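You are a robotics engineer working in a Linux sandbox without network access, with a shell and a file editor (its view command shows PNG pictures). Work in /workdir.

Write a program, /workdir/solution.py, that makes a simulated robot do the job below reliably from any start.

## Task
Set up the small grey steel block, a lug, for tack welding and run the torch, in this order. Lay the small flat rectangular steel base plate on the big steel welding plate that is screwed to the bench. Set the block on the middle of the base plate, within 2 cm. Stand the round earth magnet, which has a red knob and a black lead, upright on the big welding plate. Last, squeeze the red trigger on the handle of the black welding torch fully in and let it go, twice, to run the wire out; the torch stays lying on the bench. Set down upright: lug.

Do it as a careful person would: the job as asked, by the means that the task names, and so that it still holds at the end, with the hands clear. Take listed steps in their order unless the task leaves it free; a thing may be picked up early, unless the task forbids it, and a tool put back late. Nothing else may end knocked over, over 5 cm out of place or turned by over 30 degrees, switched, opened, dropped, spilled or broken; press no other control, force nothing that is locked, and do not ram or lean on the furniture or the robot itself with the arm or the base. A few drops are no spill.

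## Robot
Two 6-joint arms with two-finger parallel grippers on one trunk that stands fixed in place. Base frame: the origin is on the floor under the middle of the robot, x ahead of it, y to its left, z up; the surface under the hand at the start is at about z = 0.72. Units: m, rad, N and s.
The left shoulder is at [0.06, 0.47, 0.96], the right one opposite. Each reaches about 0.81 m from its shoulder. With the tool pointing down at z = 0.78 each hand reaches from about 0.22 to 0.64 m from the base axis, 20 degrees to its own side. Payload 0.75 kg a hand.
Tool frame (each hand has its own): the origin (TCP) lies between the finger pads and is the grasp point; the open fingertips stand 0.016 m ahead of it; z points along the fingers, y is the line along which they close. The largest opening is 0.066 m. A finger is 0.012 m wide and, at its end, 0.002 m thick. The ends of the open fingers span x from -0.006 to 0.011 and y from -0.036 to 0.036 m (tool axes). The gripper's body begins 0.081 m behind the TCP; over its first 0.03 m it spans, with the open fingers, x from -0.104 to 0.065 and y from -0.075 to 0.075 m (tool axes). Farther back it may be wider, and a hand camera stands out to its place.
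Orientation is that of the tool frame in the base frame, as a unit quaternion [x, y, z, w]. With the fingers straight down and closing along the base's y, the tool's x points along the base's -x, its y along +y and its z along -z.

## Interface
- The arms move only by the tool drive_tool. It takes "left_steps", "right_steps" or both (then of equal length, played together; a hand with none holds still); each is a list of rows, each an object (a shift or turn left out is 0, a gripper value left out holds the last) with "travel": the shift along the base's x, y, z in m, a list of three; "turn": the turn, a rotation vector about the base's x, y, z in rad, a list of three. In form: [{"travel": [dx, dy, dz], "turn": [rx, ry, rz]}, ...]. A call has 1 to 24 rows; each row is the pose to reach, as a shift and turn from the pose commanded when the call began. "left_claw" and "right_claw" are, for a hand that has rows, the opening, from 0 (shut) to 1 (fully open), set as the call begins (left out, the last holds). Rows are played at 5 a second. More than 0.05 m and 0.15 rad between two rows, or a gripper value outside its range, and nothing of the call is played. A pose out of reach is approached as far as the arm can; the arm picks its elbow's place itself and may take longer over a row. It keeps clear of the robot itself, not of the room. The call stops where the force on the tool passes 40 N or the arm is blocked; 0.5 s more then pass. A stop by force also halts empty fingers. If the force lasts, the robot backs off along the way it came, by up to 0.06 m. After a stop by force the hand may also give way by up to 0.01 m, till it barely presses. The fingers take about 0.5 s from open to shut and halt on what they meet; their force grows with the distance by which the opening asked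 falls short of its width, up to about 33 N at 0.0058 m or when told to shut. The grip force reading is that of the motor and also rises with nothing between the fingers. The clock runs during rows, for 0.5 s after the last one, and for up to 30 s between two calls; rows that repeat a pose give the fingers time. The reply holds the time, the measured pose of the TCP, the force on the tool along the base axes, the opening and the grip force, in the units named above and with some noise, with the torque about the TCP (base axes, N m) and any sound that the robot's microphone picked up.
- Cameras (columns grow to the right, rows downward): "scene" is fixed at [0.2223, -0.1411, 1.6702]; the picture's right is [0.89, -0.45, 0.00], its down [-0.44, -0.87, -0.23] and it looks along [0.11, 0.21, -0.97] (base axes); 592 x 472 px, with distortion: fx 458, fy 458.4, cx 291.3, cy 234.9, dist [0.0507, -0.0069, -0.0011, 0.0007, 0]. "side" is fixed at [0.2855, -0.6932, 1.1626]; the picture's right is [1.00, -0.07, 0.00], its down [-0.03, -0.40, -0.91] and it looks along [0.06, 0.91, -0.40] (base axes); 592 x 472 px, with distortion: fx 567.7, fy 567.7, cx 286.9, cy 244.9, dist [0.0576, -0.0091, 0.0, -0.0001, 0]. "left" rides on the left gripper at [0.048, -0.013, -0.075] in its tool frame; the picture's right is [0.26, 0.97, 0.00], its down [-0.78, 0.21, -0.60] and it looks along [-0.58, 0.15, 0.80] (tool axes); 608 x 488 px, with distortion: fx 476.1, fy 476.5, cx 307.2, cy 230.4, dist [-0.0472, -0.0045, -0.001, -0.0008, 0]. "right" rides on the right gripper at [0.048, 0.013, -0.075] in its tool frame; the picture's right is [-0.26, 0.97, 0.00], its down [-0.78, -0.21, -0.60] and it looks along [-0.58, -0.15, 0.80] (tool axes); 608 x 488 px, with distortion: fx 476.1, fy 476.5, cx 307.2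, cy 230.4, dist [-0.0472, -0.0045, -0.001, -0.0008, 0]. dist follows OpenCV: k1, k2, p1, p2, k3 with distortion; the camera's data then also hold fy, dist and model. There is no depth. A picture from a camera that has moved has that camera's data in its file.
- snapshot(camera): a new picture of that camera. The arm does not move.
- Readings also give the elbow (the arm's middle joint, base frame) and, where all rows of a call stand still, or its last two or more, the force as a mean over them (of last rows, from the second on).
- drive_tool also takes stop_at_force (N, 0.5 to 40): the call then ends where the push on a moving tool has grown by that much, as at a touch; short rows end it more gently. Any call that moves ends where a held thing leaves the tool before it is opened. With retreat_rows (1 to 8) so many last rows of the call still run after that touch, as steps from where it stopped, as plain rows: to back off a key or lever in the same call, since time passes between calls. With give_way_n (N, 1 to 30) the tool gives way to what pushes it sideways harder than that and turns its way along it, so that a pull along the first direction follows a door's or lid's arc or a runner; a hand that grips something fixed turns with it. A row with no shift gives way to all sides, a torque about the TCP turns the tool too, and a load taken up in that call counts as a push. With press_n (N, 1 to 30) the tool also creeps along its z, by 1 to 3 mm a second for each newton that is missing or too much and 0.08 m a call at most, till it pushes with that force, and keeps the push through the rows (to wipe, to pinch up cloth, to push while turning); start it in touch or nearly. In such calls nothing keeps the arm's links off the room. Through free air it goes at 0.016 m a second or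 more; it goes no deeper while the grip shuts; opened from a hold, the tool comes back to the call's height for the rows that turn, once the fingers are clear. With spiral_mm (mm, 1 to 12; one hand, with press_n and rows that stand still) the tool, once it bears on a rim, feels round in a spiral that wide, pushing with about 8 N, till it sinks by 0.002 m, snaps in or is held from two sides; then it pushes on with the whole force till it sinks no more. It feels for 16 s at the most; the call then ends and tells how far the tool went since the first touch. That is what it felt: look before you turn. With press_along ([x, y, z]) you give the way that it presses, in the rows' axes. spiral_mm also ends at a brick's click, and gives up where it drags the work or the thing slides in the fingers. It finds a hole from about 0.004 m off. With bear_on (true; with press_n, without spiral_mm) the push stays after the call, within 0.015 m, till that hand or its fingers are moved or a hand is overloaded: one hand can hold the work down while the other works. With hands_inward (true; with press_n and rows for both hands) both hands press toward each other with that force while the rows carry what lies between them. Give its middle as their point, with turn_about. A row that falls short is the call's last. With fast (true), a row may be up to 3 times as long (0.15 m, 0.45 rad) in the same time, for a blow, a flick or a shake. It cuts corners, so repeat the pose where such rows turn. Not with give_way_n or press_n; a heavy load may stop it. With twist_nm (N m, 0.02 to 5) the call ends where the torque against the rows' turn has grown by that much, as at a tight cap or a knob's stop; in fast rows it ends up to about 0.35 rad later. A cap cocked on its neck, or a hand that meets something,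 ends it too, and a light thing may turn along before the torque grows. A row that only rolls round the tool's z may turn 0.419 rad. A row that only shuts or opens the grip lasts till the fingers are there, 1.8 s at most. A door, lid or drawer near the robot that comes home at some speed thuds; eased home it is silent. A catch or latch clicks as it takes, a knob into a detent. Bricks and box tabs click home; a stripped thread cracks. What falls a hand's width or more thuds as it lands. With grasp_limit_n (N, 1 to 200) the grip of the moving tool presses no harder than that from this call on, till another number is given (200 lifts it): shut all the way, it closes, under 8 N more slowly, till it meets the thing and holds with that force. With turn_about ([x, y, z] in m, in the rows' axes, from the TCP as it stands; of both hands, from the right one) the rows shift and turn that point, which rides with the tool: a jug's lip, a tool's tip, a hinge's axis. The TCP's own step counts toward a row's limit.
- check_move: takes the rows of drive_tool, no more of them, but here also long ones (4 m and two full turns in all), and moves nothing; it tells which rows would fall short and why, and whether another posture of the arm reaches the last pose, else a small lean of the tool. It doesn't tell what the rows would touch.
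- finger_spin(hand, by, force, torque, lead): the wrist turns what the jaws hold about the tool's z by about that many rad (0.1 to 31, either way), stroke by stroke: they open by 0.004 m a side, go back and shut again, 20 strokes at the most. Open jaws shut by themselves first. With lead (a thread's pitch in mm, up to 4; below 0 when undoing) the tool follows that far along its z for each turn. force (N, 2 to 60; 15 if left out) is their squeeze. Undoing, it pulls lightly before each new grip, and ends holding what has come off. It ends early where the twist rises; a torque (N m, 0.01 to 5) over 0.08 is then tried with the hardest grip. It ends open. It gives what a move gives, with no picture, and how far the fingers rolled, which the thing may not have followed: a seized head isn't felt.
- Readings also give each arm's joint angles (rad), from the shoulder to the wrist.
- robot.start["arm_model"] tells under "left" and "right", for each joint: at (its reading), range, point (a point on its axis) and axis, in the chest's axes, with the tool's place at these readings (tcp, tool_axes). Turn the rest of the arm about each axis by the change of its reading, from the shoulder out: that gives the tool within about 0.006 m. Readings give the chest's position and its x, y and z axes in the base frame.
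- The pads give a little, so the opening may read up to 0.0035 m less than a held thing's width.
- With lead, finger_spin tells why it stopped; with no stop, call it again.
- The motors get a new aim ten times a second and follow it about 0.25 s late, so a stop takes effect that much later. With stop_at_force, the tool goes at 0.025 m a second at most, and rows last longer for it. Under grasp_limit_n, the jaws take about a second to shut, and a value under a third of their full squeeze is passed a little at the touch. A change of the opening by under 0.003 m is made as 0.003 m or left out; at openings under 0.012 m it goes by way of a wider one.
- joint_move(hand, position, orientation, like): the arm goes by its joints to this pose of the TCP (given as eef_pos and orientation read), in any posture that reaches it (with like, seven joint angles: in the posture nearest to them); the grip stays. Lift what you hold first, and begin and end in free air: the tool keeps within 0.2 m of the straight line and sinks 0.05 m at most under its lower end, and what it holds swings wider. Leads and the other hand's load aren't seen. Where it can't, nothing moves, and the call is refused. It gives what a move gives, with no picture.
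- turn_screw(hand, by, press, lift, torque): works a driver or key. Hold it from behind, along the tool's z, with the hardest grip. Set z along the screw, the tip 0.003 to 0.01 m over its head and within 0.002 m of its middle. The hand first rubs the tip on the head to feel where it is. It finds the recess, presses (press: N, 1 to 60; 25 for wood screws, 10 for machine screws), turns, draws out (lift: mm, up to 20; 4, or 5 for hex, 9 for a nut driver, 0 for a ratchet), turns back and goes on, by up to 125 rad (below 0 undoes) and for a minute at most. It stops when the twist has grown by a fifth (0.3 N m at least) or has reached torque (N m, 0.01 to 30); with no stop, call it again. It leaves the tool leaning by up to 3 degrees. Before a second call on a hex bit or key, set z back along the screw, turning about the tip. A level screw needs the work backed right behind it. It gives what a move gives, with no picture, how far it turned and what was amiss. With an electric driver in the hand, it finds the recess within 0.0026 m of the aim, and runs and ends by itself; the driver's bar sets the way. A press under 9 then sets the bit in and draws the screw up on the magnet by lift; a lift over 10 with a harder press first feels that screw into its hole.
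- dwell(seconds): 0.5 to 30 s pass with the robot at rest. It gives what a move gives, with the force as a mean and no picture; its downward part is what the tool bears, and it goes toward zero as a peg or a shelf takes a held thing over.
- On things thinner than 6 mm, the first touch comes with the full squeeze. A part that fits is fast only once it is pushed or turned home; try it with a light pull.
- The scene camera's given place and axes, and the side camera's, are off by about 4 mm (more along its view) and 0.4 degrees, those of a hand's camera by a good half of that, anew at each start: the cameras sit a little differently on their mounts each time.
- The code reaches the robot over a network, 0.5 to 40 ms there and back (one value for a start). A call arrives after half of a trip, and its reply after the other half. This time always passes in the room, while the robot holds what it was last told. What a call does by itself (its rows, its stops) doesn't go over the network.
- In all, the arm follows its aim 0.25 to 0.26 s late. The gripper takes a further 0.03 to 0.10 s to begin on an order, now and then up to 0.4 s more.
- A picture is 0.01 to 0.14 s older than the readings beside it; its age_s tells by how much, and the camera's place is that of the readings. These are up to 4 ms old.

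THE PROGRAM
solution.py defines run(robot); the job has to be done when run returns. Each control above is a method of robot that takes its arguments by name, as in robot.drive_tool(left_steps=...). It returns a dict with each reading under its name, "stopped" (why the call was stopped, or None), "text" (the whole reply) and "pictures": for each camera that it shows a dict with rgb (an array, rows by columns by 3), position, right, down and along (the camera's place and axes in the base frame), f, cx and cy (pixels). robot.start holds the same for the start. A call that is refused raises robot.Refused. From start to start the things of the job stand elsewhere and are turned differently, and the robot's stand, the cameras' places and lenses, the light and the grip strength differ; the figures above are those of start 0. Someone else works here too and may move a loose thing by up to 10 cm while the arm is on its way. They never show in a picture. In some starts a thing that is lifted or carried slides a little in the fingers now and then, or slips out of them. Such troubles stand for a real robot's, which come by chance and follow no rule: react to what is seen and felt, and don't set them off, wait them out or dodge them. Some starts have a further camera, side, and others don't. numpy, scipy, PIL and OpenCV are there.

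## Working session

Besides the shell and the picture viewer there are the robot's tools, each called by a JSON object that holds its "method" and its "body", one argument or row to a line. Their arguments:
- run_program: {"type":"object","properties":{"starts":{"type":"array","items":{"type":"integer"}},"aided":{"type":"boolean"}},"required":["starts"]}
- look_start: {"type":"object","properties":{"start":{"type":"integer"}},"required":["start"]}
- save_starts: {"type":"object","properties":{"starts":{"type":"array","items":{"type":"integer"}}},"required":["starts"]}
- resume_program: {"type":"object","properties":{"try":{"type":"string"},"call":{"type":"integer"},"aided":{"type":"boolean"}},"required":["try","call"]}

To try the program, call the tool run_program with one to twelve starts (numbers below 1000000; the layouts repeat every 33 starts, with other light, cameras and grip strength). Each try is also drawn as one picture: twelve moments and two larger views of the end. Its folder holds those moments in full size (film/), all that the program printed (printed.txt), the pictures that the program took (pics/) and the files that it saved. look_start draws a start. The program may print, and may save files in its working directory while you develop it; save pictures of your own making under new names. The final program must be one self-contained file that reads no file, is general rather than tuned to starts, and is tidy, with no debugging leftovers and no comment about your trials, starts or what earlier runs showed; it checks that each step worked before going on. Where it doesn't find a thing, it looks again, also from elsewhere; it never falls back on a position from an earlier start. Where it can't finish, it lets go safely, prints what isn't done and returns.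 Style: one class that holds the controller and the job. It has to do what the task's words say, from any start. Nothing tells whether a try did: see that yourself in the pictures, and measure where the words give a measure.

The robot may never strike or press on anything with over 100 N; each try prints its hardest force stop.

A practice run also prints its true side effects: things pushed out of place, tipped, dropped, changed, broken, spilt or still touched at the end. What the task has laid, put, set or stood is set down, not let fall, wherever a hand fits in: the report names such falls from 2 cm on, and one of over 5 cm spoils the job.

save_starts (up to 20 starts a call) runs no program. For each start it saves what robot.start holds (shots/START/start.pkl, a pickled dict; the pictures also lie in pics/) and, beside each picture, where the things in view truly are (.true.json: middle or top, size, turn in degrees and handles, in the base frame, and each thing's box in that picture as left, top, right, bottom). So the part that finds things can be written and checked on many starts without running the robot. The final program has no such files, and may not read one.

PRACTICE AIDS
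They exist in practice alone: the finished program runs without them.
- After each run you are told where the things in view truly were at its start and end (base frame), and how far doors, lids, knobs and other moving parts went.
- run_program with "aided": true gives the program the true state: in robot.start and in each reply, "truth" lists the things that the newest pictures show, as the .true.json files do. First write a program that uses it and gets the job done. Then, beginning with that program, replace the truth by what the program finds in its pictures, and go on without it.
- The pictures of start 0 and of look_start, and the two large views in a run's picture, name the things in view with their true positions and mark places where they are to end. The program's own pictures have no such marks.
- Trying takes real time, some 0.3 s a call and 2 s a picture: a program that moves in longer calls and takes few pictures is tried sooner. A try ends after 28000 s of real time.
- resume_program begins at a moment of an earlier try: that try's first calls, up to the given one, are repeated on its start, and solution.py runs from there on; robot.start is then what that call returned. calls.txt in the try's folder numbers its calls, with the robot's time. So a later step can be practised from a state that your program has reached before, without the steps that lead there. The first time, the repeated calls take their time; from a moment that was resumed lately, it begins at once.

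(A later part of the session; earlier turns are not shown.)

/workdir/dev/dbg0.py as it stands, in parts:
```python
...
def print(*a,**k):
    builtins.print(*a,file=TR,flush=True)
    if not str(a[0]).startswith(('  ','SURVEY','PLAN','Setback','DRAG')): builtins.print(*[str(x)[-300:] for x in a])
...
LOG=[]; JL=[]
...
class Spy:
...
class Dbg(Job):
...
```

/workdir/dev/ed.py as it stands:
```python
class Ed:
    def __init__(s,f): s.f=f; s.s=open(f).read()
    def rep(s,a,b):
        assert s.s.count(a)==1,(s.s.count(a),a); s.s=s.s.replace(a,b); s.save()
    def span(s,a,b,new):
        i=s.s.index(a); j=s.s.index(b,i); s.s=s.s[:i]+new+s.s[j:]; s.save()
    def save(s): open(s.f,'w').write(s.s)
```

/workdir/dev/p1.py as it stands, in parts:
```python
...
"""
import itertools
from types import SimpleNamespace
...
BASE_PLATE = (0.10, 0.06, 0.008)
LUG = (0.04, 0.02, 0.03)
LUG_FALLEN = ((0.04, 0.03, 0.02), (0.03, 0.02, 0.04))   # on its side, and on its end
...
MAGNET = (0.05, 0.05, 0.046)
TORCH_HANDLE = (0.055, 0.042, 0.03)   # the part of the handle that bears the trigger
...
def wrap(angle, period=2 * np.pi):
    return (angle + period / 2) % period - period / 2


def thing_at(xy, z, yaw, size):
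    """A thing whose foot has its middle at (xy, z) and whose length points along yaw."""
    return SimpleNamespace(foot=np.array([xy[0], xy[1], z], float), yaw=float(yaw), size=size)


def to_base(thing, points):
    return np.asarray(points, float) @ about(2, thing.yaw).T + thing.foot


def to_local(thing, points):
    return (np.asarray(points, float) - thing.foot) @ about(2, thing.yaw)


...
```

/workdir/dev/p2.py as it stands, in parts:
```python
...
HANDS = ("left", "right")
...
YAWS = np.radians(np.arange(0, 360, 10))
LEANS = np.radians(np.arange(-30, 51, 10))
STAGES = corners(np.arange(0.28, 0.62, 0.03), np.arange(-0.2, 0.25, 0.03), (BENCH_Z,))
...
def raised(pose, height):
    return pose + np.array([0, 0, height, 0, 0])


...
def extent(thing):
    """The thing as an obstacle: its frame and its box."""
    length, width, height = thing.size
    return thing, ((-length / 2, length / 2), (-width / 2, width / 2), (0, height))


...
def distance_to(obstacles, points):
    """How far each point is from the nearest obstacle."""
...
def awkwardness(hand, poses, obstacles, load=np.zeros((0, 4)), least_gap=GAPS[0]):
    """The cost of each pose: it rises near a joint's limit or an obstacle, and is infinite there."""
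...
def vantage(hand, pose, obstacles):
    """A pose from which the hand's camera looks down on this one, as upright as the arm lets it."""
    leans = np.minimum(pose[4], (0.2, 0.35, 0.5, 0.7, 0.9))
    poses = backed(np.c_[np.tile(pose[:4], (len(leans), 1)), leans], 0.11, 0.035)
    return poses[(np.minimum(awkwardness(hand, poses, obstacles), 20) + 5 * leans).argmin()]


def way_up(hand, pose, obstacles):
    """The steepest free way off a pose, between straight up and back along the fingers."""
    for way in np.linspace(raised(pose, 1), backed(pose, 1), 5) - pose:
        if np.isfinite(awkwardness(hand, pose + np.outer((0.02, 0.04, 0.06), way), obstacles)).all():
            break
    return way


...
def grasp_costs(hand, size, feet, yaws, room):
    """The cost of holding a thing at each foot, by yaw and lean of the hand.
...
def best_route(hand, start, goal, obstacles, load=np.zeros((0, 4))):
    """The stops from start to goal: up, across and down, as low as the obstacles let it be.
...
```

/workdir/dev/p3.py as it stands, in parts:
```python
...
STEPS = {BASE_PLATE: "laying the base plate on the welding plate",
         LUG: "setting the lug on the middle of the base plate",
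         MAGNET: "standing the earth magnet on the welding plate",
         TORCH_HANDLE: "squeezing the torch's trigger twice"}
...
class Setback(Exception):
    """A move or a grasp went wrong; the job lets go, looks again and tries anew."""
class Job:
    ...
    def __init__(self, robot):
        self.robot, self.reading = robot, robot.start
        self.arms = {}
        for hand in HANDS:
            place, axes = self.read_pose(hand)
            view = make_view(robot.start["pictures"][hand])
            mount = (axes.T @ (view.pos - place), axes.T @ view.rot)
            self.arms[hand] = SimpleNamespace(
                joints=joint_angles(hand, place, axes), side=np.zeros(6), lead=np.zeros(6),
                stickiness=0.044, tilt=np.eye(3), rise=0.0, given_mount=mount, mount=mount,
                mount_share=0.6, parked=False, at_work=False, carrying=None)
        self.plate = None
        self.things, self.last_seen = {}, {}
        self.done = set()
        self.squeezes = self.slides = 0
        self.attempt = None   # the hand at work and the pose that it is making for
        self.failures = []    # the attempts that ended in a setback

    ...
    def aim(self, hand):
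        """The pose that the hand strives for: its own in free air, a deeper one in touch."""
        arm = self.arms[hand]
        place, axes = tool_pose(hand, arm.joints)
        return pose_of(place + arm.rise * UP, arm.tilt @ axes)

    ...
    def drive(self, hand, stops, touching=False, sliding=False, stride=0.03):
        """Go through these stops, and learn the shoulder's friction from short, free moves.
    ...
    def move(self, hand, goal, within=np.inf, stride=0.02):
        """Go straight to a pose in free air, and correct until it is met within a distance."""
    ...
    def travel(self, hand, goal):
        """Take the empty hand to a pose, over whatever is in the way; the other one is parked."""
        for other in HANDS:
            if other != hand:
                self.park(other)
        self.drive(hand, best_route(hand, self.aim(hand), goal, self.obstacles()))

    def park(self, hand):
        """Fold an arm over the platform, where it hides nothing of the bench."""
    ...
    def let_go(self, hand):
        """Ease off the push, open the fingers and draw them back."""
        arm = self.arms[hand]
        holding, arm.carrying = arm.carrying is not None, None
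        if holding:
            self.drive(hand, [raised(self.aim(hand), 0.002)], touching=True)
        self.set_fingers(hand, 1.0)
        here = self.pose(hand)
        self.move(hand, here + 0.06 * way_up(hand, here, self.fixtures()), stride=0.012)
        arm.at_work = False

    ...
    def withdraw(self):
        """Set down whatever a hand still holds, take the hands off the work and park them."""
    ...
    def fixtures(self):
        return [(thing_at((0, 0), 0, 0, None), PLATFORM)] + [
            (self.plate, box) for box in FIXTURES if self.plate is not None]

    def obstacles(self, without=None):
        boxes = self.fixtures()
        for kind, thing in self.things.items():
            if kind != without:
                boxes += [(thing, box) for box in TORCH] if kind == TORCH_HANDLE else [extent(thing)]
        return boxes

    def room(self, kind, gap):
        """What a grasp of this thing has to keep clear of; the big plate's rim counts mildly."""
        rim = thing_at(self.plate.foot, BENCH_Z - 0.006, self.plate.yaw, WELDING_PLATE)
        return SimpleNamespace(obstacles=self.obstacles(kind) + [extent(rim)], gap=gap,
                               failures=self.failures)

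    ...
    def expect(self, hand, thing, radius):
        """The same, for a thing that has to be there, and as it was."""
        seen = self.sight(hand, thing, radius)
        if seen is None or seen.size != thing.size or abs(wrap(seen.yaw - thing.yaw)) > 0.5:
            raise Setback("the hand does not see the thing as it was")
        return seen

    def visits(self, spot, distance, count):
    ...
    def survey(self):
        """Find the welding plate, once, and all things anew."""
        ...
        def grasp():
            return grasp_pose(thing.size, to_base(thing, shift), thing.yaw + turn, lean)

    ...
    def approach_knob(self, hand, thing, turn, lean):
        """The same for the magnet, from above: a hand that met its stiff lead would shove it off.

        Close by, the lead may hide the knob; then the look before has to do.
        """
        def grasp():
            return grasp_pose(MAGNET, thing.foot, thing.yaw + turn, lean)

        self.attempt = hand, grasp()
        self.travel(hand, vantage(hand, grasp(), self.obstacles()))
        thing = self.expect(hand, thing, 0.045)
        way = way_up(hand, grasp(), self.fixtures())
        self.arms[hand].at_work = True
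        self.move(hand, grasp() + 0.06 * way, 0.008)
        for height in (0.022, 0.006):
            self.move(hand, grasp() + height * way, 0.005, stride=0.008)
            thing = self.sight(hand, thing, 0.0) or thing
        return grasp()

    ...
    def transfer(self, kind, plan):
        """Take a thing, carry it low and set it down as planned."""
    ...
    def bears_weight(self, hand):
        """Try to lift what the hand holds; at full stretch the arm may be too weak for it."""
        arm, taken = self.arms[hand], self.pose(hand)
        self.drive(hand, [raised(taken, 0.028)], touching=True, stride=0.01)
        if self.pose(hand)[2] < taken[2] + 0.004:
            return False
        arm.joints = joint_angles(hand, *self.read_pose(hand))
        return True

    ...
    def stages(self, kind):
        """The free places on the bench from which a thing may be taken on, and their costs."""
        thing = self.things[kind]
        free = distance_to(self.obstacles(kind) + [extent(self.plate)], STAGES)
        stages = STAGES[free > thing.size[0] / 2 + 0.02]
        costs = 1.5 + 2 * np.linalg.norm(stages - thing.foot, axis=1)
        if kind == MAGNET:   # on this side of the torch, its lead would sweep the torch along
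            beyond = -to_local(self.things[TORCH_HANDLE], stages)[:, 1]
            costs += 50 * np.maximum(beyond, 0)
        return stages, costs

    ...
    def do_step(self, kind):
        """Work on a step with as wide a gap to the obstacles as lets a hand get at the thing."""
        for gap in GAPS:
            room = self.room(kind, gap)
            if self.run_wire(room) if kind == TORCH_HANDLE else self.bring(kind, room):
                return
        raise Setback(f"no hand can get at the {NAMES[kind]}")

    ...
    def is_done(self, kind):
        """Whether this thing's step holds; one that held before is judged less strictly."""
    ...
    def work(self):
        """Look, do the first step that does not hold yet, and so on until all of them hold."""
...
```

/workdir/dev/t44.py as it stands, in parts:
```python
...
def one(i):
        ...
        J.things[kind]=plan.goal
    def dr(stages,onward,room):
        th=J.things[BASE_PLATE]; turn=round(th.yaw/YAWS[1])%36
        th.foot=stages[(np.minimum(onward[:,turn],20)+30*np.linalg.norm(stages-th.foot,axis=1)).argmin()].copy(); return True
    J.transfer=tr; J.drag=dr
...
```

View /workdir/view/a.png

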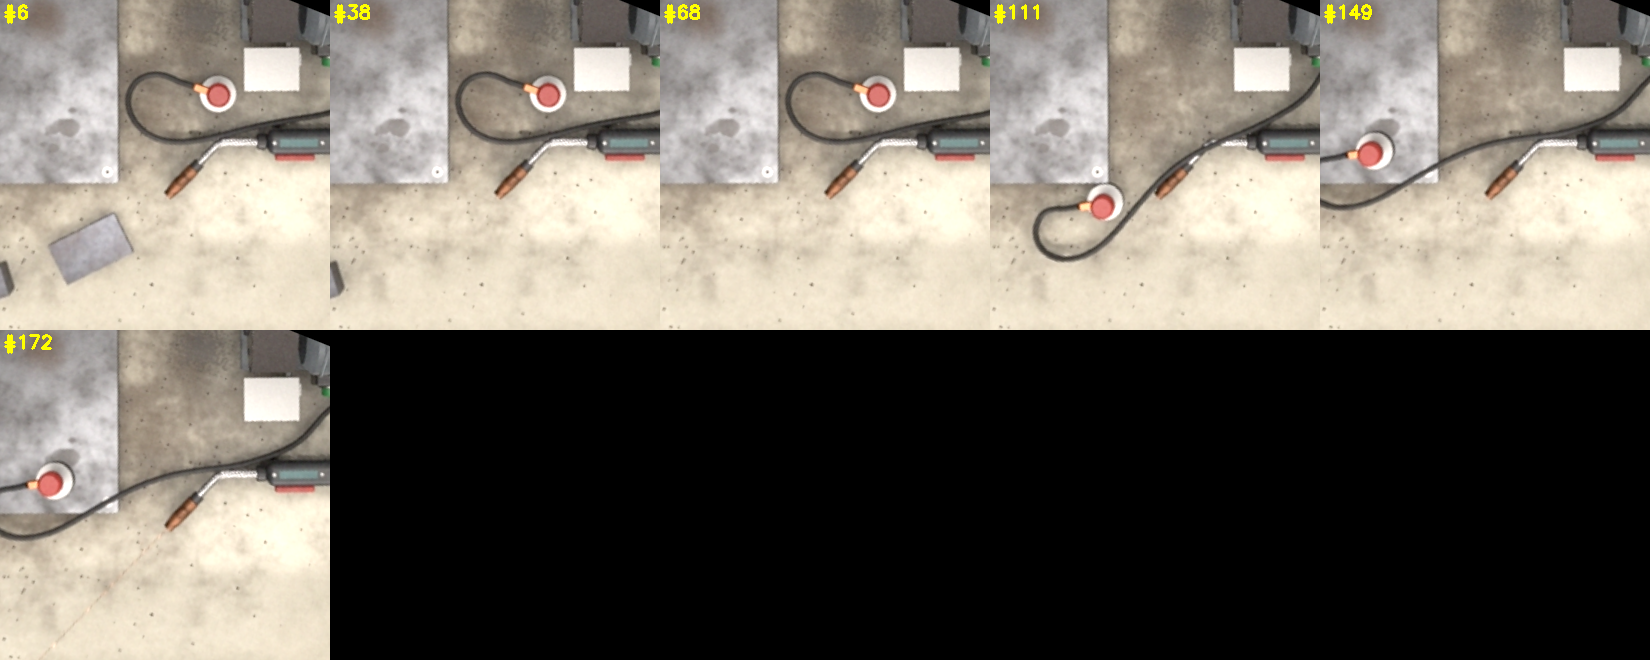

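```bash
cd /workdir/dev; python t44.py > /tmp/t44_old.txt; python - <<'EOF'
from ed import Ed
e=Ed('p3.py')
e.rep('''                stickiness=0.044, tilt=np.eye(3), rise=0.0, given_mount=mount, mount=mount,
                mount_share=0.6, parked=False, at_work=False, carrying=None)''','''                stickiness=0.044, tilt=np.eye(3), rise=0.0, drift=np.zeros(5), given_mount=mount,
                mount=mount, mount_share=0.6, parked=False, at_work=False, carrying=None)''')
e.rep('''        self.drive(hand, best_route(hand, self.aim(hand), goal, self.obstacles()))

''','''        self.arms[hand].drift = np.zeros(5)
        self.drive(hand, best_route(hand, self.aim(hand), goal, self.obstacles()))

''')
e.rep('''        self.move(hand, here + 0.06 * way_up(hand, here, self.fixtures()), stride=0.012)
''','''        self.move(hand, here + 0.06 * way_up(hand, here - arm.drift, self.fixtures()), stride=0.012)
''')
e.rep('''        """The same, for a thing that has to be there, and as it was."""''','''        """The same, for a thing that has to be there, and as it was.

        The arm's drift keeps count of how far its reckoning lies from that of the plan.
        """''')
e.rep('''            raise Setback("the hand does not see the thing as it was")
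''','''            raise Setback("the hand does not see the thing as it was")
        self.arms[hand].drift[:3] += seen.foot - thing.foot
''')
e.rep('''        self.travel(hand, vantage(hand, grasp(), self.obstacles()))
        thing = self.expect(hand, thing, 0.045)
        way = way_up(hand, grasp(), self.fixtures())
''','''        way = way_up(hand, grasp(), self.fixtures())
        self.travel(hand, vantage(hand, grasp(), self.obstacles()))
        thing = self.expect(hand, thing, 0.045)
''')
e.rep('''        self.drive(hand, [raised(taken, 0.028)], touching=True, stride=0.01)
        if self.pose''','''        with contextlib.suppress(Setback):
            self.drive(hand, [raised(taken, 0.028)], touching=True, stride=0.01)
        if self.pose''')
e.rep('''        stages = STAGES[free > thing.size[0] / 2 + 0.02]
        costs = 1.5 + 2 * np.linalg.norm(stages - thing.foot, axis=1)
''','''        stages, free = STAGES[free > 0.02], free[free > 0.02]
        costs = (1.5 + 2 * np.linalg.norm(stages - thing.foot, axis=1)
                 + 40 * np.maximum(0.045 - free, 0))
''')
e.rep('''        free = distance_to(self.obstacles(kind) + [extent(self.plate)], STAGES)
''','''        free = distance_to(self.obstacles(kind) + [extent(self.plate)], STAGES) - thing.size[0] / 2
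''')
e=Ed('p2.py')
e.rep('''        if np.isfinite(awkwardness(hand, pose + np.outer((0.02, 0.04, 0.06), way), obstacles)).all():
''','''        poses = pose + np.outer((0.02, 0.04, 0.06), way)
        if np.isfinite(awkwardness(hand, poses, obstacles, least_gap=0.008)).all():
''')
EOF
head -30 p1.py; sed -i 's/^import itertools$/import contextlib\nimport itertools/' p1.py; python t44.py > /tmp/t44_new.txt; diff /tmp/t44_old.txt /tmp/t44_new.txt
```

```text
"""Set up a lug for tack welding and run the torch, with a two-armed robot.

The scene camera gives the rough places of things; the hand cameras guide every grasp.
A hand's pose is written (x, y, z, yaw, lean): yaw turns the hand about the vertical, and
lean tips the fingers forward about the line along which they close.
"""
import itertools
from types import SimpleNamespace

import cv2
import numpy as np
from scipy.spatial.transform import Rotation

BENCH_Z = 0.72
UP = np.array([0.0, 0.0, 1.0])

# Sizes of the things (length, width, height).
WELDING_PLATE = (0.40, 0.30, 0.012)
BASE_PLATE = (0.10, 0.06, 0.008)
LUG = (0.04, 0.02, 0.03)
LUG_FALLEN = ((0.04, 0.03, 0.02), (0.03, 0.02, 0.04))   # on its side, and on its end
LUGS = (LUG, *LUG_FALLEN)
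MAGNET = (0.05, 0.05, 0.046)
TORCH_HANDLE = (0.055, 0.042, 0.03)   # the part of the handle that bears the trigger
PLATE_Z = BENCH_Z + WELDING_PLATE[2]

# The gripper, in the tool frame.
OPENING = 0.066
FINGER_OUTLINE = np.array([[0.0165, 0.0481, -0.020], [0.0091, 0.0331, 0.016],
                           [-0.0013, 0.0330, 0.016], [-0.0133, 0.0361, -0.020]])multiprocessing.pool.RemoteTraceback: 
"""
Traceback (most recent call last):
  File "/workdir/dev/t44.py", line 21, in one
    try: J.do_step(k)
         ~~~~~~~~~^^^
  File "<string>", line 1406, in do_step
  File "<string>", line 1373, in bring
TypeError: one.<locals>.dr() takes 3 positional arguments but 4 were given
"""

The above exception was the direct cause of the following exception:

Traceback (most recent call last):
  File "/workdir/dev/t44.py", line 25, in <module>
    with Pool(2) as p: print('\n'.join(p.map(one,list(map(int,sys.argv[2:])) or range(33))))
                                       ~~~~~^^^^^^^^^^^^^^^^^^^^^^^^^^^^^^^^^^^^^^^^^^^^^^
TypeError: one.<locals>.dr() takes 3 positional arguments but 4 were given
multiprocessing.pool.RemoteTraceback: 
"""
Traceback (most recent call last):
  File "/workdir/dev/t44.py", line 21, in one
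    try: J.do_step(k)
         ~~~~~~~~~^^^
  File "<string>", line 1415, in do_step
  File "<string>", line 1382, in bring
TypeError: one.<locals>.dr() takes 3 positional arguments but 4 were given
"""

The above exception was the direct cause of the following exception:

Traceback (most recent call last):
  File "/workdir/dev/t44.py", line 25, in <module>
    with Pool(2) as p: print('\n'.join(p.map(one,list(map(int,sys.argv[2:])) or range(33))))
                                       ~~~~~^^^^^^^^^^^^^^^^^^^^^^^^^^^^^^^^^^^^^^^^^^^^^^
TypeError: one.<locals>.dr() takes 3 positional arguments but 4 were given
```

```bash
cd /workdir/dev; python - <<'EOF'
s=open('t44.py').read()
s=s.replace("    def dr(stages,onward,room):\n        th=J.things[BASE_PLATE]; turn=round(th.yaw/YAWS[1])%36\n","    def dr(stages,onward,limit,room=None):\n        if room and np.isfinite(limit): return False\n        th=J.things[BASE_PLATE]; turn=round(th.yaw/YAWS[1])%36\n")
open('t44.py','w').write(s)
EOF
python t44.py > /tmp/t44_new.txt; cp t40.py t44.py common.py old6/; (cd old6; python t44.py > /tmp/t44_old.txt); diff /tmp/t44_old.txt /tmp/t44_new.txt; cat /tmp/t44_new.txt | cut -c1-120; wc -l p1.py p1b.py p2.py p3.py
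```

```text
3c3
<  2 | r 13.8 L50 e0.83,1.02 *10 [0.46 0.04] | l 1.0 L-30 e1.15,1.17
---
>  2 | r 14.6 L50 e0.83,1.02 *10 [0.46 0.04] | l 1.0 L-30 e1.15,1.17
15c15
< 14 | r 14.2 L50 e0.79,1.08 *11 [0.4  0.07] | l 0.2 L10 e1.24,1.21
---
> 14 | r 15.0 L50 e0.79,1.08 *11 [0.4  0.07] | l 0.2 L10 e1.24,1.21
17c17
< 16 | r 11.5 L40 e0.98,0.99 *10 [0.46 0.04] | l 1.0 L-30 e1.15,1.17
---
> 16 | r 12.3 L40 e0.98,1.09 *13 [0.43 0.04] | l 0.7 L20 e1.19,1.18
21c21
< 20 | r 13.4 L50 e0.90,1.02 *10 [0.46 0.04] | l 1.0 L-30 e1.15,1.17
---
> 20 | r 14.2 L50 e0.90,1.02 *10 [0.46 0.04] | l 1.0 L-30 e1.15,1.17
32c32
< 31 | r 10.4 L40 e0.95,1.09 *11 [0.4  0.04] | l 0.4 L20 e1.24,1.23
---
> 31 | r 10.8 L40 e0.95,1.09 *11 [0.4  0.04] | l 0.4 L20 e1.24,1.23
 0 | r 10.0 L50 e0.86,0.77
 1 | l 4.0 L50 e0.94,1.56
 2 | r 14.6 L50 e0.83,1.02 *10 [0.46 0.04] | l 1.0 L-30 e1.15,1.17
 3 | l 2.7 L50 e1.03,1.50
 4 | r 7.0 L50 e0.94,0.82
 5 | l 2.2 L40 e1.00,1.47
 6 | l 6.1 L50 e0.74,1.56
 7 | r 4.0 L50 e1.10,1.02
 8 | r 5.0 L50 e1.01,1.02
 9 | r 6.0 L50 e1.05,0.82
10 | l 5.2 L50 e0.80,1.52
11 | r 7.0 L50 e0.94,0.82
12 | r 0.5 L-20 e1.71,1.16
13 | l 3.6 L50 e0.93,1.56
14 | r 15.0 L50 e0.79,1.08 *11 [0.4  0.07] | l 0.2 L10 e1.24,1.21
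15 | l 6.3 L50 e0.73,1.50
16 | r 12.3 L40 e0.98,1.09 *13 [0.43 0.04] | l 0.7 L20 e1.19,1.18
17 | r 6.0 L50 e1.41,0.77
18 | r 6.2 L50 e1.12,0.82
19 | r 3.3 L40 e1.11,0.93
20 | r 14.2 L50 e0.90,1.02 *10 [0.46 0.04] | l 1.0 L-30 e1.15,1.17
21 | l 2.2 L40 e1.01,1.47
22 | r 5.4 L50 e0.95,1.02
23 | r 5.9 L50 e1.11,0.82
24 | l 5.8 L50 e0.77,1.52
25 | r 7.3 L50 e0.90,0.82
26 | r 6.6 L50 e1.01,0.82
27 | r 6.2 L50 e1.02,0.82
28 | r 0.2 L-10 e1.80,1.19
29 | l 4.7 L50 e0.83,1.41
30 | r 6.6 L50 e0.98,0.82
31 | r 10.8 L40 e0.95,1.09 *11 [0.4  0.04] | l 0.4 L20 e1.24,1.23
32 | r 6.1 L50 e1.04,0.82
  365 p1.py
   75 p1b.py
  316 p2.py
  699 p3.py
 1455 total
```

```bash
cd /workdir/dev; cat > dbgf.py <<'EOF'


CASES={(0.308,0.267):(0,'bench'),(0.345,0.262):(1,'bench'),(0.427,0.219):(0,'W'),(0.249,0.191):(1,'W'),(0.417,-0.1):(0,'base'),(0.294,0.232):(1,'base')}
def topple(J):
    J.withdraw(); J.survey()
    k,where=CASES[min(CASES,key=lambda c:np.linalg.norm(J.things[LUG].foot[:2]-c))]
    for _ in range(8):
        try:
            J.withdraw(); J.survey()
            if not J.is_done(BASE_PLATE): J.do_step(BASE_PLATE); continue
            lug,base=J.things[LUG],J.things[BASE_PLATE]; room=J.room(LUG,.004)
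            foot={'bench':lug.foot,'W':to_base(J.plate,np.array([to_local(J.plate,base.foot)[0]+.1,-.08,.012])),'base':base.foot+[0.005,0.01,.008]}[where]
            best=None
            for hand in HANDS:
                for turn in ((9,27) if k==0 else (0,18)):
                    for a,b in ((0,-1),(-1,0)):
                        c0=grasp_costs(hand,LUG,lug.foot,np.array([lug.yaw+YAWS[turn]]),room)[0,0,a]
                        c1=grasp_costs(hand,LUG_FALLEN[k],foot,YAWS,room)[0,:,b]+.2*np.abs(wrap(YAWS-lug.yaw-YAWS[turn]))
                        if best is None or c0+c1.min()<best.cost:
                            best=SimpleNamespace(cost=c0+c1.min(),hand=hand,goal=thing_at(foot,foot[2],YAWS[c1.argmin()]-YAWS[turn],LUG_FALLEN[k]),turn=YAWS[turn],lean=LEANS[a],last_lean=LEANS[b])
            print('TOPPLE',k,where)
            J.transfer(LUG,best); J.things[LUG]=thing_at(foot,foot[2],best.goal.yaw,LUG); J.failures.append((best.hand,np.zeros(5))); J.withdraw(); print('TOPPLED at call',J.robot.n)
            return
        except Setback as s: print('Setback',s); J.failures.append((None,np.zeros(5)))
def run(robot):
    t0=time.time(); J=Dbg(Spy(robot))
    try:
        topple(J)
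        for k in (MAGNET,TORCH_HANDLE): del STEPS[k]
        J.work()
    except Exception: print(traceback.format_exc())
    pickle.dump(LOG,open('log.pkl','wb')); print('real',round(time.time()-t0),'calls',J.robot.n,'clock',J.reading['clock'])
EOF
cat p1.py p1b.py p2.py p3.py dbg0.py dbgf.py > ../solution.py; cat p1b.py; sed -n 30,365p p1.py
```

```text
def likeliest(found, least):
    """Of pairs (score, thing), the thing with the best score; None if that is too low."""
    score, thing = max(found, key=lambda pair: pair[0], default=(0, None))
    return thing if score > least else None


def find_welding_plate(view):
    """The welding plate, with its y pointing away from the robot; None if it is not seen."""
    like = thing_at((0.55, 0), BENCH_Z, 0, WELDING_PLATE)
    plate = likeliest(find_rectangles(view, like, 0.6, 0.006, np.radians(np.arange(0, 180, 3))), 0.5)
    if plate is not None:
        spread = (0.02, 0.02, 0.005, 0.003, 0.003, 0.1)
        plate = fit_thing(view, plate, plate.foot, spread, (6, 4, 2.5))[0]
        plate.yaw += np.pi * (to_local(plate, np.zeros(3))[1] > 0)
    return plate


def find_things(view, size, level, centre, radius):
    """Where things of this size seem to stand at this level, as (score up to 1, thing)."""
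    if size == MAGNET:
        return [(1.15 - np.linalg.norm(np.subtract(patch.size[:2], (0.035, 0.032))) / 0.04,
                 thing_at(patch.foot, level, 0, size))
                for patch in red_patches(view, level + 0.038)]
    if size != TORCH_HANDLE:
        step, turn = (0.003, 7.5) if size == BASE_PLATE else (0.002, 15)
        return find_rectangles(view, thing_at(centre, level, 0, size), radius, step,
                               np.radians(np.arange(0, 180, turn)))
    found, teal = [], tint(view, "teal")
    for patch, flip in itertools.product(red_patches(view, level + 0.018), (0, np.pi)):
        torch = thing_at(patch.foot, level, patch.yaw + flip, size)
        torch.foot = to_base(torch, [0, 0.018, 0])
        label = to_base(torch, corners((-0.012, 0, 0.012), (0.001, 0.005, 0.009), (0.03,)))
        labelled = min(sample(teal, project(view, label[None])).mean() / 0.12, 1)
        misfit = np.linalg.norm(np.subtract(patch.size[:2], (0.05, 0.008))) / 0.06
        found.append((0.2 + labelled - misfit, torch))
    return found


def search_near(view, thing, radius):
    """The likely places of a thing within a radius of where it was; a lug may have toppled."""
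    size = thing.size
    if size in (MAGNET, TORCH_HANDLE):
        middle = to_base(thing, [0, 0, 0.038] if size == MAGNET else [0, -0.016, 0.02])
        found = []
        for pixels in red_outlines(view):
            ray = rays(view, cv2.minAreaRect(pixels)[0])[0]
            foot = thing.foot + view.pos + ray * (ray @ (middle - view.pos)) / (ray @ ray) - middle
            if np.linalg.norm(foot - thing.foot) < radius:
                found.append((cv2.contourArea(pixels), thing_at(foot, foot[2], thing.yaw, size)))
        return [likeliest(found, 0)]
    sizes, swing = ((BASE_PLATE,), 16) if size == BASE_PLATE else (LUGS, 88)
    turns = thing.yaw + np.radians(np.arange(-swing, swing + 1, 4))
    found = [pair for other in sizes for pair in find_rectangles(
        view, thing_at(thing.foot, thing.foot[2], 0, other), radius, 0.001, turns)]
    if shows_by_lines(thing):
        return [box for _, box in sorted(found, key=lambda pair: -pair[0])[:10]]
    return [likeliest([(score - 0.15 * (box.size != size), box) for score, box in found],
                      0.42 if on_steel(thing) else 0.25)]


def closer_look(view, thing, pivot, radius):
    """The thing as a hand's camera shows it, with that camera's tilt and rise; None if not there."""
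    by_lines = shows_by_lines(thing)
    radius = max(radius, 0.012 * by_lines, 0.025 * (thing.size == MAGNET))
    spread = (0.01, 0.01, 0.006, 0.03, 0.03, 0.001 if thing.size == MAGNET else 0.1)
    fits = []
    for guess in filter(None, search_near(view, thing, radius) if radius else [thing]):
        seen, turn, rise, share = fit_thing(view, guess, pivot, spread,
                                            (10, 5, 3) if by_lines else (24, 12, 6, 3))
        rise -= seen.foot[2] - thing.foot[2]
        seen.foot[2] = thing.foot[2]
        fits.append((share - 0.05 * (seen.size != thing.size), (seen, turn, rise)))
    return likeliest(fits, 0.47)
FINGER_OUTLINE = np.array([[0.0165, 0.0481, -0.020], [0.0091, 0.0331, 0.016],
                           [-0.0013, 0.0330, 0.016], [-0.0133, 0.0361, -0.020]])
FINGER_ROOT = np.array([[0.027, 0.063, -0.05], [0.027, 0.037, -0.05], [-0.024, 0.037, -0.05]])


# ---------------------------------------------------------------- geometry

def about(axis, angle):
    """Rotation matrices about the x (0), y (1) or z (2) axis; angle may be an array."""
    angle = np.asarray(angle, float)
    i, j = (axis + 1) % 3, (axis + 2) % 3
    out = np.zeros(angle.shape + (3, 3))
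    out[..., axis, axis] = 1
    out[..., i, i] = out[..., j, j] = np.cos(angle)
    out[..., j, i] = np.sin(angle)
    out[..., i, j] = -np.sin(angle)
    return out


def rotation(vector):
    return Rotation.from_rotvec(vector).as_matrix()


def wrap(angle, period=2 * np.pi):
    return (angle + period / 2) % period - period / 2


def thing_at(xy, z, yaw, size):
    """A thing whose foot has its middle at (xy, z) and whose length points along yaw."""
    return SimpleNamespace(foot=np.array([xy[0], xy[1], z], float), yaw=float(yaw), size=size)


def to_base(thing, points):
    return np.asarray(points, float) @ about(2, thing.yaw).T + thing.foot


def to_local(thing, points):
    return (np.asarray(points, float) - thing.foot) @ about(2, thing.yaw)


def corners(xs, ys, zs):
    return np.array([[x, y, z] for x in xs for y in ys for z in zs], float)


def nearest_first(points, near):
    return points[np.linalg.norm(points - near, axis=1).argsort()]


def top_face(size):
    return corners((-size[0] / 2, size[0] / 2), (-size[1] / 2, size[1] / 2), (size[2],))


def circles(*rings):
    """Points on level circles, each given as (radius, height)."""
    angle = np.linspace(0, 2 * np.pi, 36, endpoint=False)
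    return np.vstack([np.c_[r * np.cos(angle), r * np.sin(angle), np.full(36, z)]
                      for r, z in rings])


def lies_over(support, foot, inset=0.0):
    return np.all(np.abs(to_local(support, foot)[:2]) < np.array(support.size[:2]) / 2 - inset)


def on_steel(thing):
    return thing.foot[2] > BENCH_Z + 0.006


def shows_by_lines(thing):
    """A lug that stands on steel has that steel's tint, and shows only by its edges."""
    return on_steel(thing) and thing.size in LUGS


def coloured_parts(thing):
    """The convex, evenly coloured parts by which a thing is seen: (colour, points)."""
    size = thing.size
    if size == MAGNET:
        return [("red", circles((0.016, 0.032), (0.016, 0.042), (0.012, 0.046)))]
    if size == TORCH_HANDLE:
        return [("red", corners((-0.026, 0.026), (-0.0207, -0.0143), (0.012, 0.020))),
                ("teal", corners((-0.022, 0.028), (0.0, 0.010), (0.030,)))]
    top = top_face(size)
    if shows_by_lines(thing):
        return [("lines", top), ("lines", np.vstack([top, top * [1, 1, 0]]))]
    return [("any" if on_steel(thing) else "steel", top)]


# ---------------------------------------------------------------- pictures

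def make_view(picture):
    """A picture with its camera; `usable` marks the pixels that nothing known hides."""
    axes = np.array([picture["right"], picture["down"], picture["along"]], float).T
    rgb = np.asarray(picture["rgb"], np.float32)
    usable = np.zeros(rgb.shape[:2], np.uint8)
    usable[3:-3, 3:-3] = 1
    matrix = np.array([[picture["f"], 0, picture["cx"]],
                       [0, picture.get("fy", picture["f"]), picture["cy"]], [0, 0, 1]], float)
    return SimpleNamespace(rgb=rgb, usable=usable, matrix=matrix,
                           dist=np.array(picture.get("dist", [0] * 5), float),
                           pos=np.array(picture["position"], float),
                           rot=Rotation.from_matrix(axes).as_matrix())


def project(view, points):
    """Pixels of points; those behind the camera land far outside the picture."""
    local = (np.asarray(points, float) - view.pos) @ view.rot
    depth = np.maximum(local[..., 2], 0.002)
    x, y = local[..., 0] / depth, local[..., 1] / depth
    k1, k2, p1, p2, k3 = view.dist
    r2 = x * x + y * y
    near = np.minimum(r2, 1.5)
    gain = 1 + near * (k1 + near * (k2 + near * k3))
    inside = r2 < 1.5
    xd = x * gain + inside * (2 * p1 * x * y + p2 * (r2 + 2 * x * x))
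    yd = y * gain + inside * (p1 * (r2 + 2 * y * y) + 2 * p2 * x * y)
    pixels = np.stack([xd, yd], -1) * np.diag(view.matrix)[:2] + view.matrix[:2, 2]
    return np.where(local[..., 2:] > 0.002, pixels, pixels + 1e4 * (np.abs(pixels) < 1e3))


def rays(view, pixels):
    """The directions in which these pixels look."""
    flat = cv2.undistortPoints(np.asarray(pixels, float).reshape(-1, 1, 2), view.matrix, view.dist)
    return np.c_[flat.reshape(-1, 2), np.ones(len(flat))] @ view.rot.T


def on_level(view, pixels, z):
    """The points at height z that these pixels show."""
    ways = rays(view, pixels)
    return view.pos + ways * ((z - view.pos[2]) / np.minimum(ways[:, 2:], -1e-3))


def sample(image, pixels):
    pixels = np.asarray(pixels, np.float32)
    return cv2.remap(image, pixels[..., 0], pixels[..., 1], cv2.INTER_LINEAR,
                     borderMode=cv2.BORDER_CONSTANT)


def hide(view, points, margin):
    """Mark the convex hull of these points as hidden, and `margin` pixels round it."""
    ahead = (points - view.pos) @ view.rot[:, 2] > 0.004
    if ahead.sum() >= 3:
        pixels = np.clip(project(view, points[ahead]), -8000, 8000)
        hull = cv2.convexHull(pixels.round().astype(np.int32))
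        cv2.fillConvexPoly(view.usable, hull, 0)
        cv2.polylines(view.usable, [hull], True, 0, 2 * margin + 1)


def tint(view, colour):
    """How strongly each pixel has this colour, whatever the brightness of the light.

    Steel is more violet than the bench, and the small parts more so than the welding plate.
    """
    r, g, b = np.log(cv2.GaussianBlur(view.rgb, (0, 0), 1.0) + 6).transpose(2, 0, 1)
    if colour == "steel":
        return b + 0.5 * r - 1.5 * g
    if colour == "red":
        return r - g - np.maximum(g - b, 0) * 1.3
    return np.minimum(g, b) - r


def edge_image(view, colour):
    """An image that is higher on a part of this colour than round it, with unbiased edges."""
    r, g, b = cv2.GaussianBlur(view.rgb, (0, 0), 1.0).transpose(2, 0, 1)
    if colour == "steel":
        ratio = (b + 6) / ((r + g) / 2 + 6)
        bench = np.percentile(ratio[(g > np.median(g)) & (r < 1.25 * g)], 30)
        return b - bench * (r + g) / 2
    if colour == "red":
        return r - 1.6 * g + 0.5 * b
    if colour == "teal":
        return (g + b) / 2 - r
    if colour == "lines":
        return 100 * np.log((r + g + b) / 3 + 20)
    return -(r + g + b) / 3


def outline(view, points, closed=True):
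    """Points along the outline of a convex part (or an open line), and their outward normals."""
    pixels = project(view, points)
    if closed:
        order = cv2.convexHull(pixels.astype(np.float32), returnPoints=False).ravel()
        pairs = zip(order, np.roll(order, -1))
    else:
        pairs = zip(range(len(points) - 1), range(1, len(points)))
    along, normals = [], []
    for i, j in pairs:
        side = pixels[j] - pixels[i]
        length = np.linalg.norm(side) + 1e-9
        normal = np.array([side[1], -side[0]]) / length
        normal *= np.sign(normal @ (pixels[i] - pixels.mean(0)))
        count = int(np.clip(length / 3, 1, 60))
        end = min(0.5, 4 / length)
        along += [points[i] + (points[j] - points[i]) * t for t in np.linspace(end, 1 - end, count)]
        normals += [normal] * count
    return np.array(along), np.array(normals)


def moved_view(view, pivot, change):
    """The view with its camera shifted by change[:3] and turned about pivot by change[3:]."""
    turn = rotation(change[3:])
    return SimpleNamespace(**{**vars(view), "rot": turn @ view.rot,
                              "pos": pivot + change[:3] + turn @ (view.pos - pivot)})


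def find_edges(view, image, pixels, normals, reach, either_way):
    """For each outline pixel: the distance along its normal to the best edge, and its strength."""
    steps = np.arange(-reach - 1, reach + 1.01, 0.5)
    line = pixels[:, None] + steps[:, None] * normals[:, None]
    tangent = normals[:, None, ::-1] * [1, -1]
    profile = sum(sample(image, line + k * tangent) for k in (-2, 0, 2)) / 3
    free = sample(view.usable, line) > 0
    fall = (profile[:, :-4] - profile[:, 4:]) * (free[:, :-4] & free[:, 4:])
    fall, steps = np.abs(fall) if either_way else fall, steps[2:-2]
    best = (fall * (1 - 0.3 * (steps / reach) ** 2))[:, 1:-1].argmax(1) + 1
    before, peak, after = (fall[np.arange(len(best)), best + k] for k in (-1, 0, 1))
    fine = np.clip(0.5 * (before - after) / np.minimum(before - 2 * peak + after, -1e-6), -1, 1)
    return steps[best] + 0.5 * fine, peak, free[:, len(steps) // 2 + 2]


def fit_camera(view, parts, pivot, spread, reaches, closed=True):
    """Move the camera until the outlines of parts (colour, points) lie on edges of the picture.

    `spread` is the expected size of each of the six changes, `reaches` the search distances
    in pixels. Returns the change, and the share of the unhidden outline that lies on an edge.
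    """
    images = {colour: edge_image(view, colour) for colour, _ in parts}
    change, share = np.zeros(6), 0.0
    for reach in reaches:
        now = moved_view(view, pivot, change)
        found = []
        for colour, shape in parts:
            points, normals = outline(now, shape, closed)
            pixels = project(now, points)
            offset, strength, seen = find_edges(view, images[colour], pixels, normals, reach,
                                                colour in ("any", "lines"))
            if seen.sum() >= 4:
                weight = np.clip(strength / max(np.percentile(strength[seen], 60), 1.0), 0, 1) ** 2
                clear = np.minimum(strength / 10, 1) if colour == "lines" else np.ones(len(seen))
                goal = pixels + offset[:, None] * normals
                found.append(np.c_[points, normals, goal, weight, clear][seen])
        if not found:
            return change, 0.0
        points, normals, goal, rest = np.split(np.vstack(found), [3, 5, 7], axis=1)
        weight, clear = rest.T

        def misses(trial):
            return ((project(moved_view(view, pivot, trial), points) - goal) * normals).sum(1)

        for width in np.array([0.6, 0.4, 0.25, 0.25]) * reach:
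            miss = misses(change)
            slope = np.stack([misses(change + step) - miss for step in np.eye(6) * 1e-5], 1) / 1e-5
            trust = weight / (1 + (miss / width) ** 2) ** 2 * min(1, 30 / len(miss)) / width
            normal = slope.T * trust @ slope + np.diag(1 / spread ** 2)
            change = change - np.linalg.solve(normal, slope.T * trust @ miss + change / spread ** 2)
        share = np.mean((np.abs(misses(change)) < 1.5) & (weight > 0.08)) * clear.mean()
    return change, share


def sharpness(view):
    """How sharp a line runs through each pixel, up to 1; soft shadows do not count."""
    light = np.log(cv2.GaussianBlur(view.rgb.mean(2), (0, 0), 1.0) + 20)
    slope = np.hypot(*np.gradient(light - cv2.GaussianBlur(light, (0, 0), 3.0)))
    return np.minimum(slope / 0.012, 1)


def find_rectangles(view, like, radius, step, turns):
    """Places round a steel box, at its level, where its top may be, as (score, thing).

    The score, up to 1, tells how well the steel's tint falls across all four sides,
    or, for a lug on steel, how well sharp lines run along them.
    """
    size, centre = like.size, to_base(like, [0, 0, like.size[2]])
    if shows_by_lines(like):
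        image, band, taps = sharpness(view) / 0.35, 3, ((-3, -0.5), (0, 1), (3, -0.5))
    else:
        image = tint(view, "steel") / (0.035 if on_steel(like) else 0.1)
        band = max(3, round(min(0.28 * size[1], 0.014) / step)) | 1
        taps = ((-(band + 1) / 2, 1), ((band + 1) / 2, -1))
    half = int((radius + 0.7 * size[0]) / step)
    axis = np.arange(-half, half + 1) * step
    grid = np.stack([*np.meshgrid(axis, axis), np.zeros((len(axis),) * 2)], -1)
    pixels = project(view, grid + centre)
    free = sample(np.float32(view.usable & (view.rgb.mean(2) > 16)), pixels)
    flat = np.dstack([sample(image, pixels) * free, free])
    long, short = size[0] / 2 / step, size[1] / 2 / step
    found = []
    for yaw in turns:
        warp = cv2.getRotationMatrix2D((half, half), np.degrees(yaw), 1)
        turned = cv2.warpAffine(flat, warp, flat.shape[:2])
        sides = []
        for dim, (away, length) in enumerate([(short, long), (long, short)]):
            box = (int(1.7 * length) | 1, band)
            strip = cv2.blur(turned, box[::-1] if dim else box, borderType=cv2.BORDER_CONSTANT)
            mean = np.where(strip[..., 1] > 0.3, strip[..., 0] / (strip[..., 1] + 1e-6), np.nan)
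            sides += [sum(weight * np.roll(mean, sign * round(away + offset), dim)
                          for offset, weight in taps) for sign in (-1, 1)]
        sides = np.clip(sides, -1, 0.9 + 0.1 * np.tanh(sides))
        seen = np.isfinite(sides).sum(0)
        score = (np.nan_to_num(sides).sum(0) / (0.5 * seen + 2)
                 + np.nan_to_num(sides, nan=1).min(0) * seen / 4) / 2
        score[(seen < 3) | (np.hypot(grid[..., 0], grid[..., 1]) > radius)] = 0
        peaks = (score == cv2.dilate(score, np.ones((9, 9)))) & (score > 0.25)
        for row, column in np.argwhere(peaks):
            xy = centre + about(2, yaw) @ grid[row, column]
            found.append((float(score[row, column]), thing_at(xy, like.foot[2], yaw, size)))
    return found


def red_outlines(view):
    """The pixels round each red patch."""
    mask = ((tint(view, "red") > 0.5) & (view.usable > 0)).astype(np.uint8)
    contours = cv2.findContours(mask, cv2.RETR_EXTERNAL, cv2.CHAIN_APPROX_NONE)[0]
    return [contour[:, 0] for contour in contours if len(contour) >= 8]


def red_patches(view, z):
    """The red patches, taken as lying at height z, as things of their apparent size."""
    patches = []
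    for pixels in red_outlines(view):
        centre, (a, b), angle = cv2.minAreaRect(np.float32(on_level(view, pixels, z)[:, :2] * 1000))
        patches.append(thing_at(np.array(centre) / 1000, z, np.radians(angle + 90 * (a < b)),
                                (max(a, b) / 1000, min(a, b) / 1000, 0)))
    return patches


def fit_thing(view, thing, pivot, spread, reaches):
    """Refine a thing's place. What tilt and height it seems to have is the camera's error.

    Returns the thing, that error (a turn about pivot and a rise), and the outline's share.
    """
    parts = [(colour, to_base(thing, points)) for colour, points in coloured_parts(thing)]
    change, share = fit_camera(view, parts, pivot, np.array(spread), reaches)
    turn = rotation(change[3:])
    swing = np.arctan2(turn[1, 0] - turn[0, 1], turn[0, 0] + turn[1, 1])
    xy = pivot + about(2, -swing) @ (thing.foot - pivot - change[:3] * [1, 1, 0])
    fitted = thing_at(xy, thing.foot[2], thing.yaw - swing, thing.size)
    return fitted, about(2, -swing) @ turn, change[2], share
```

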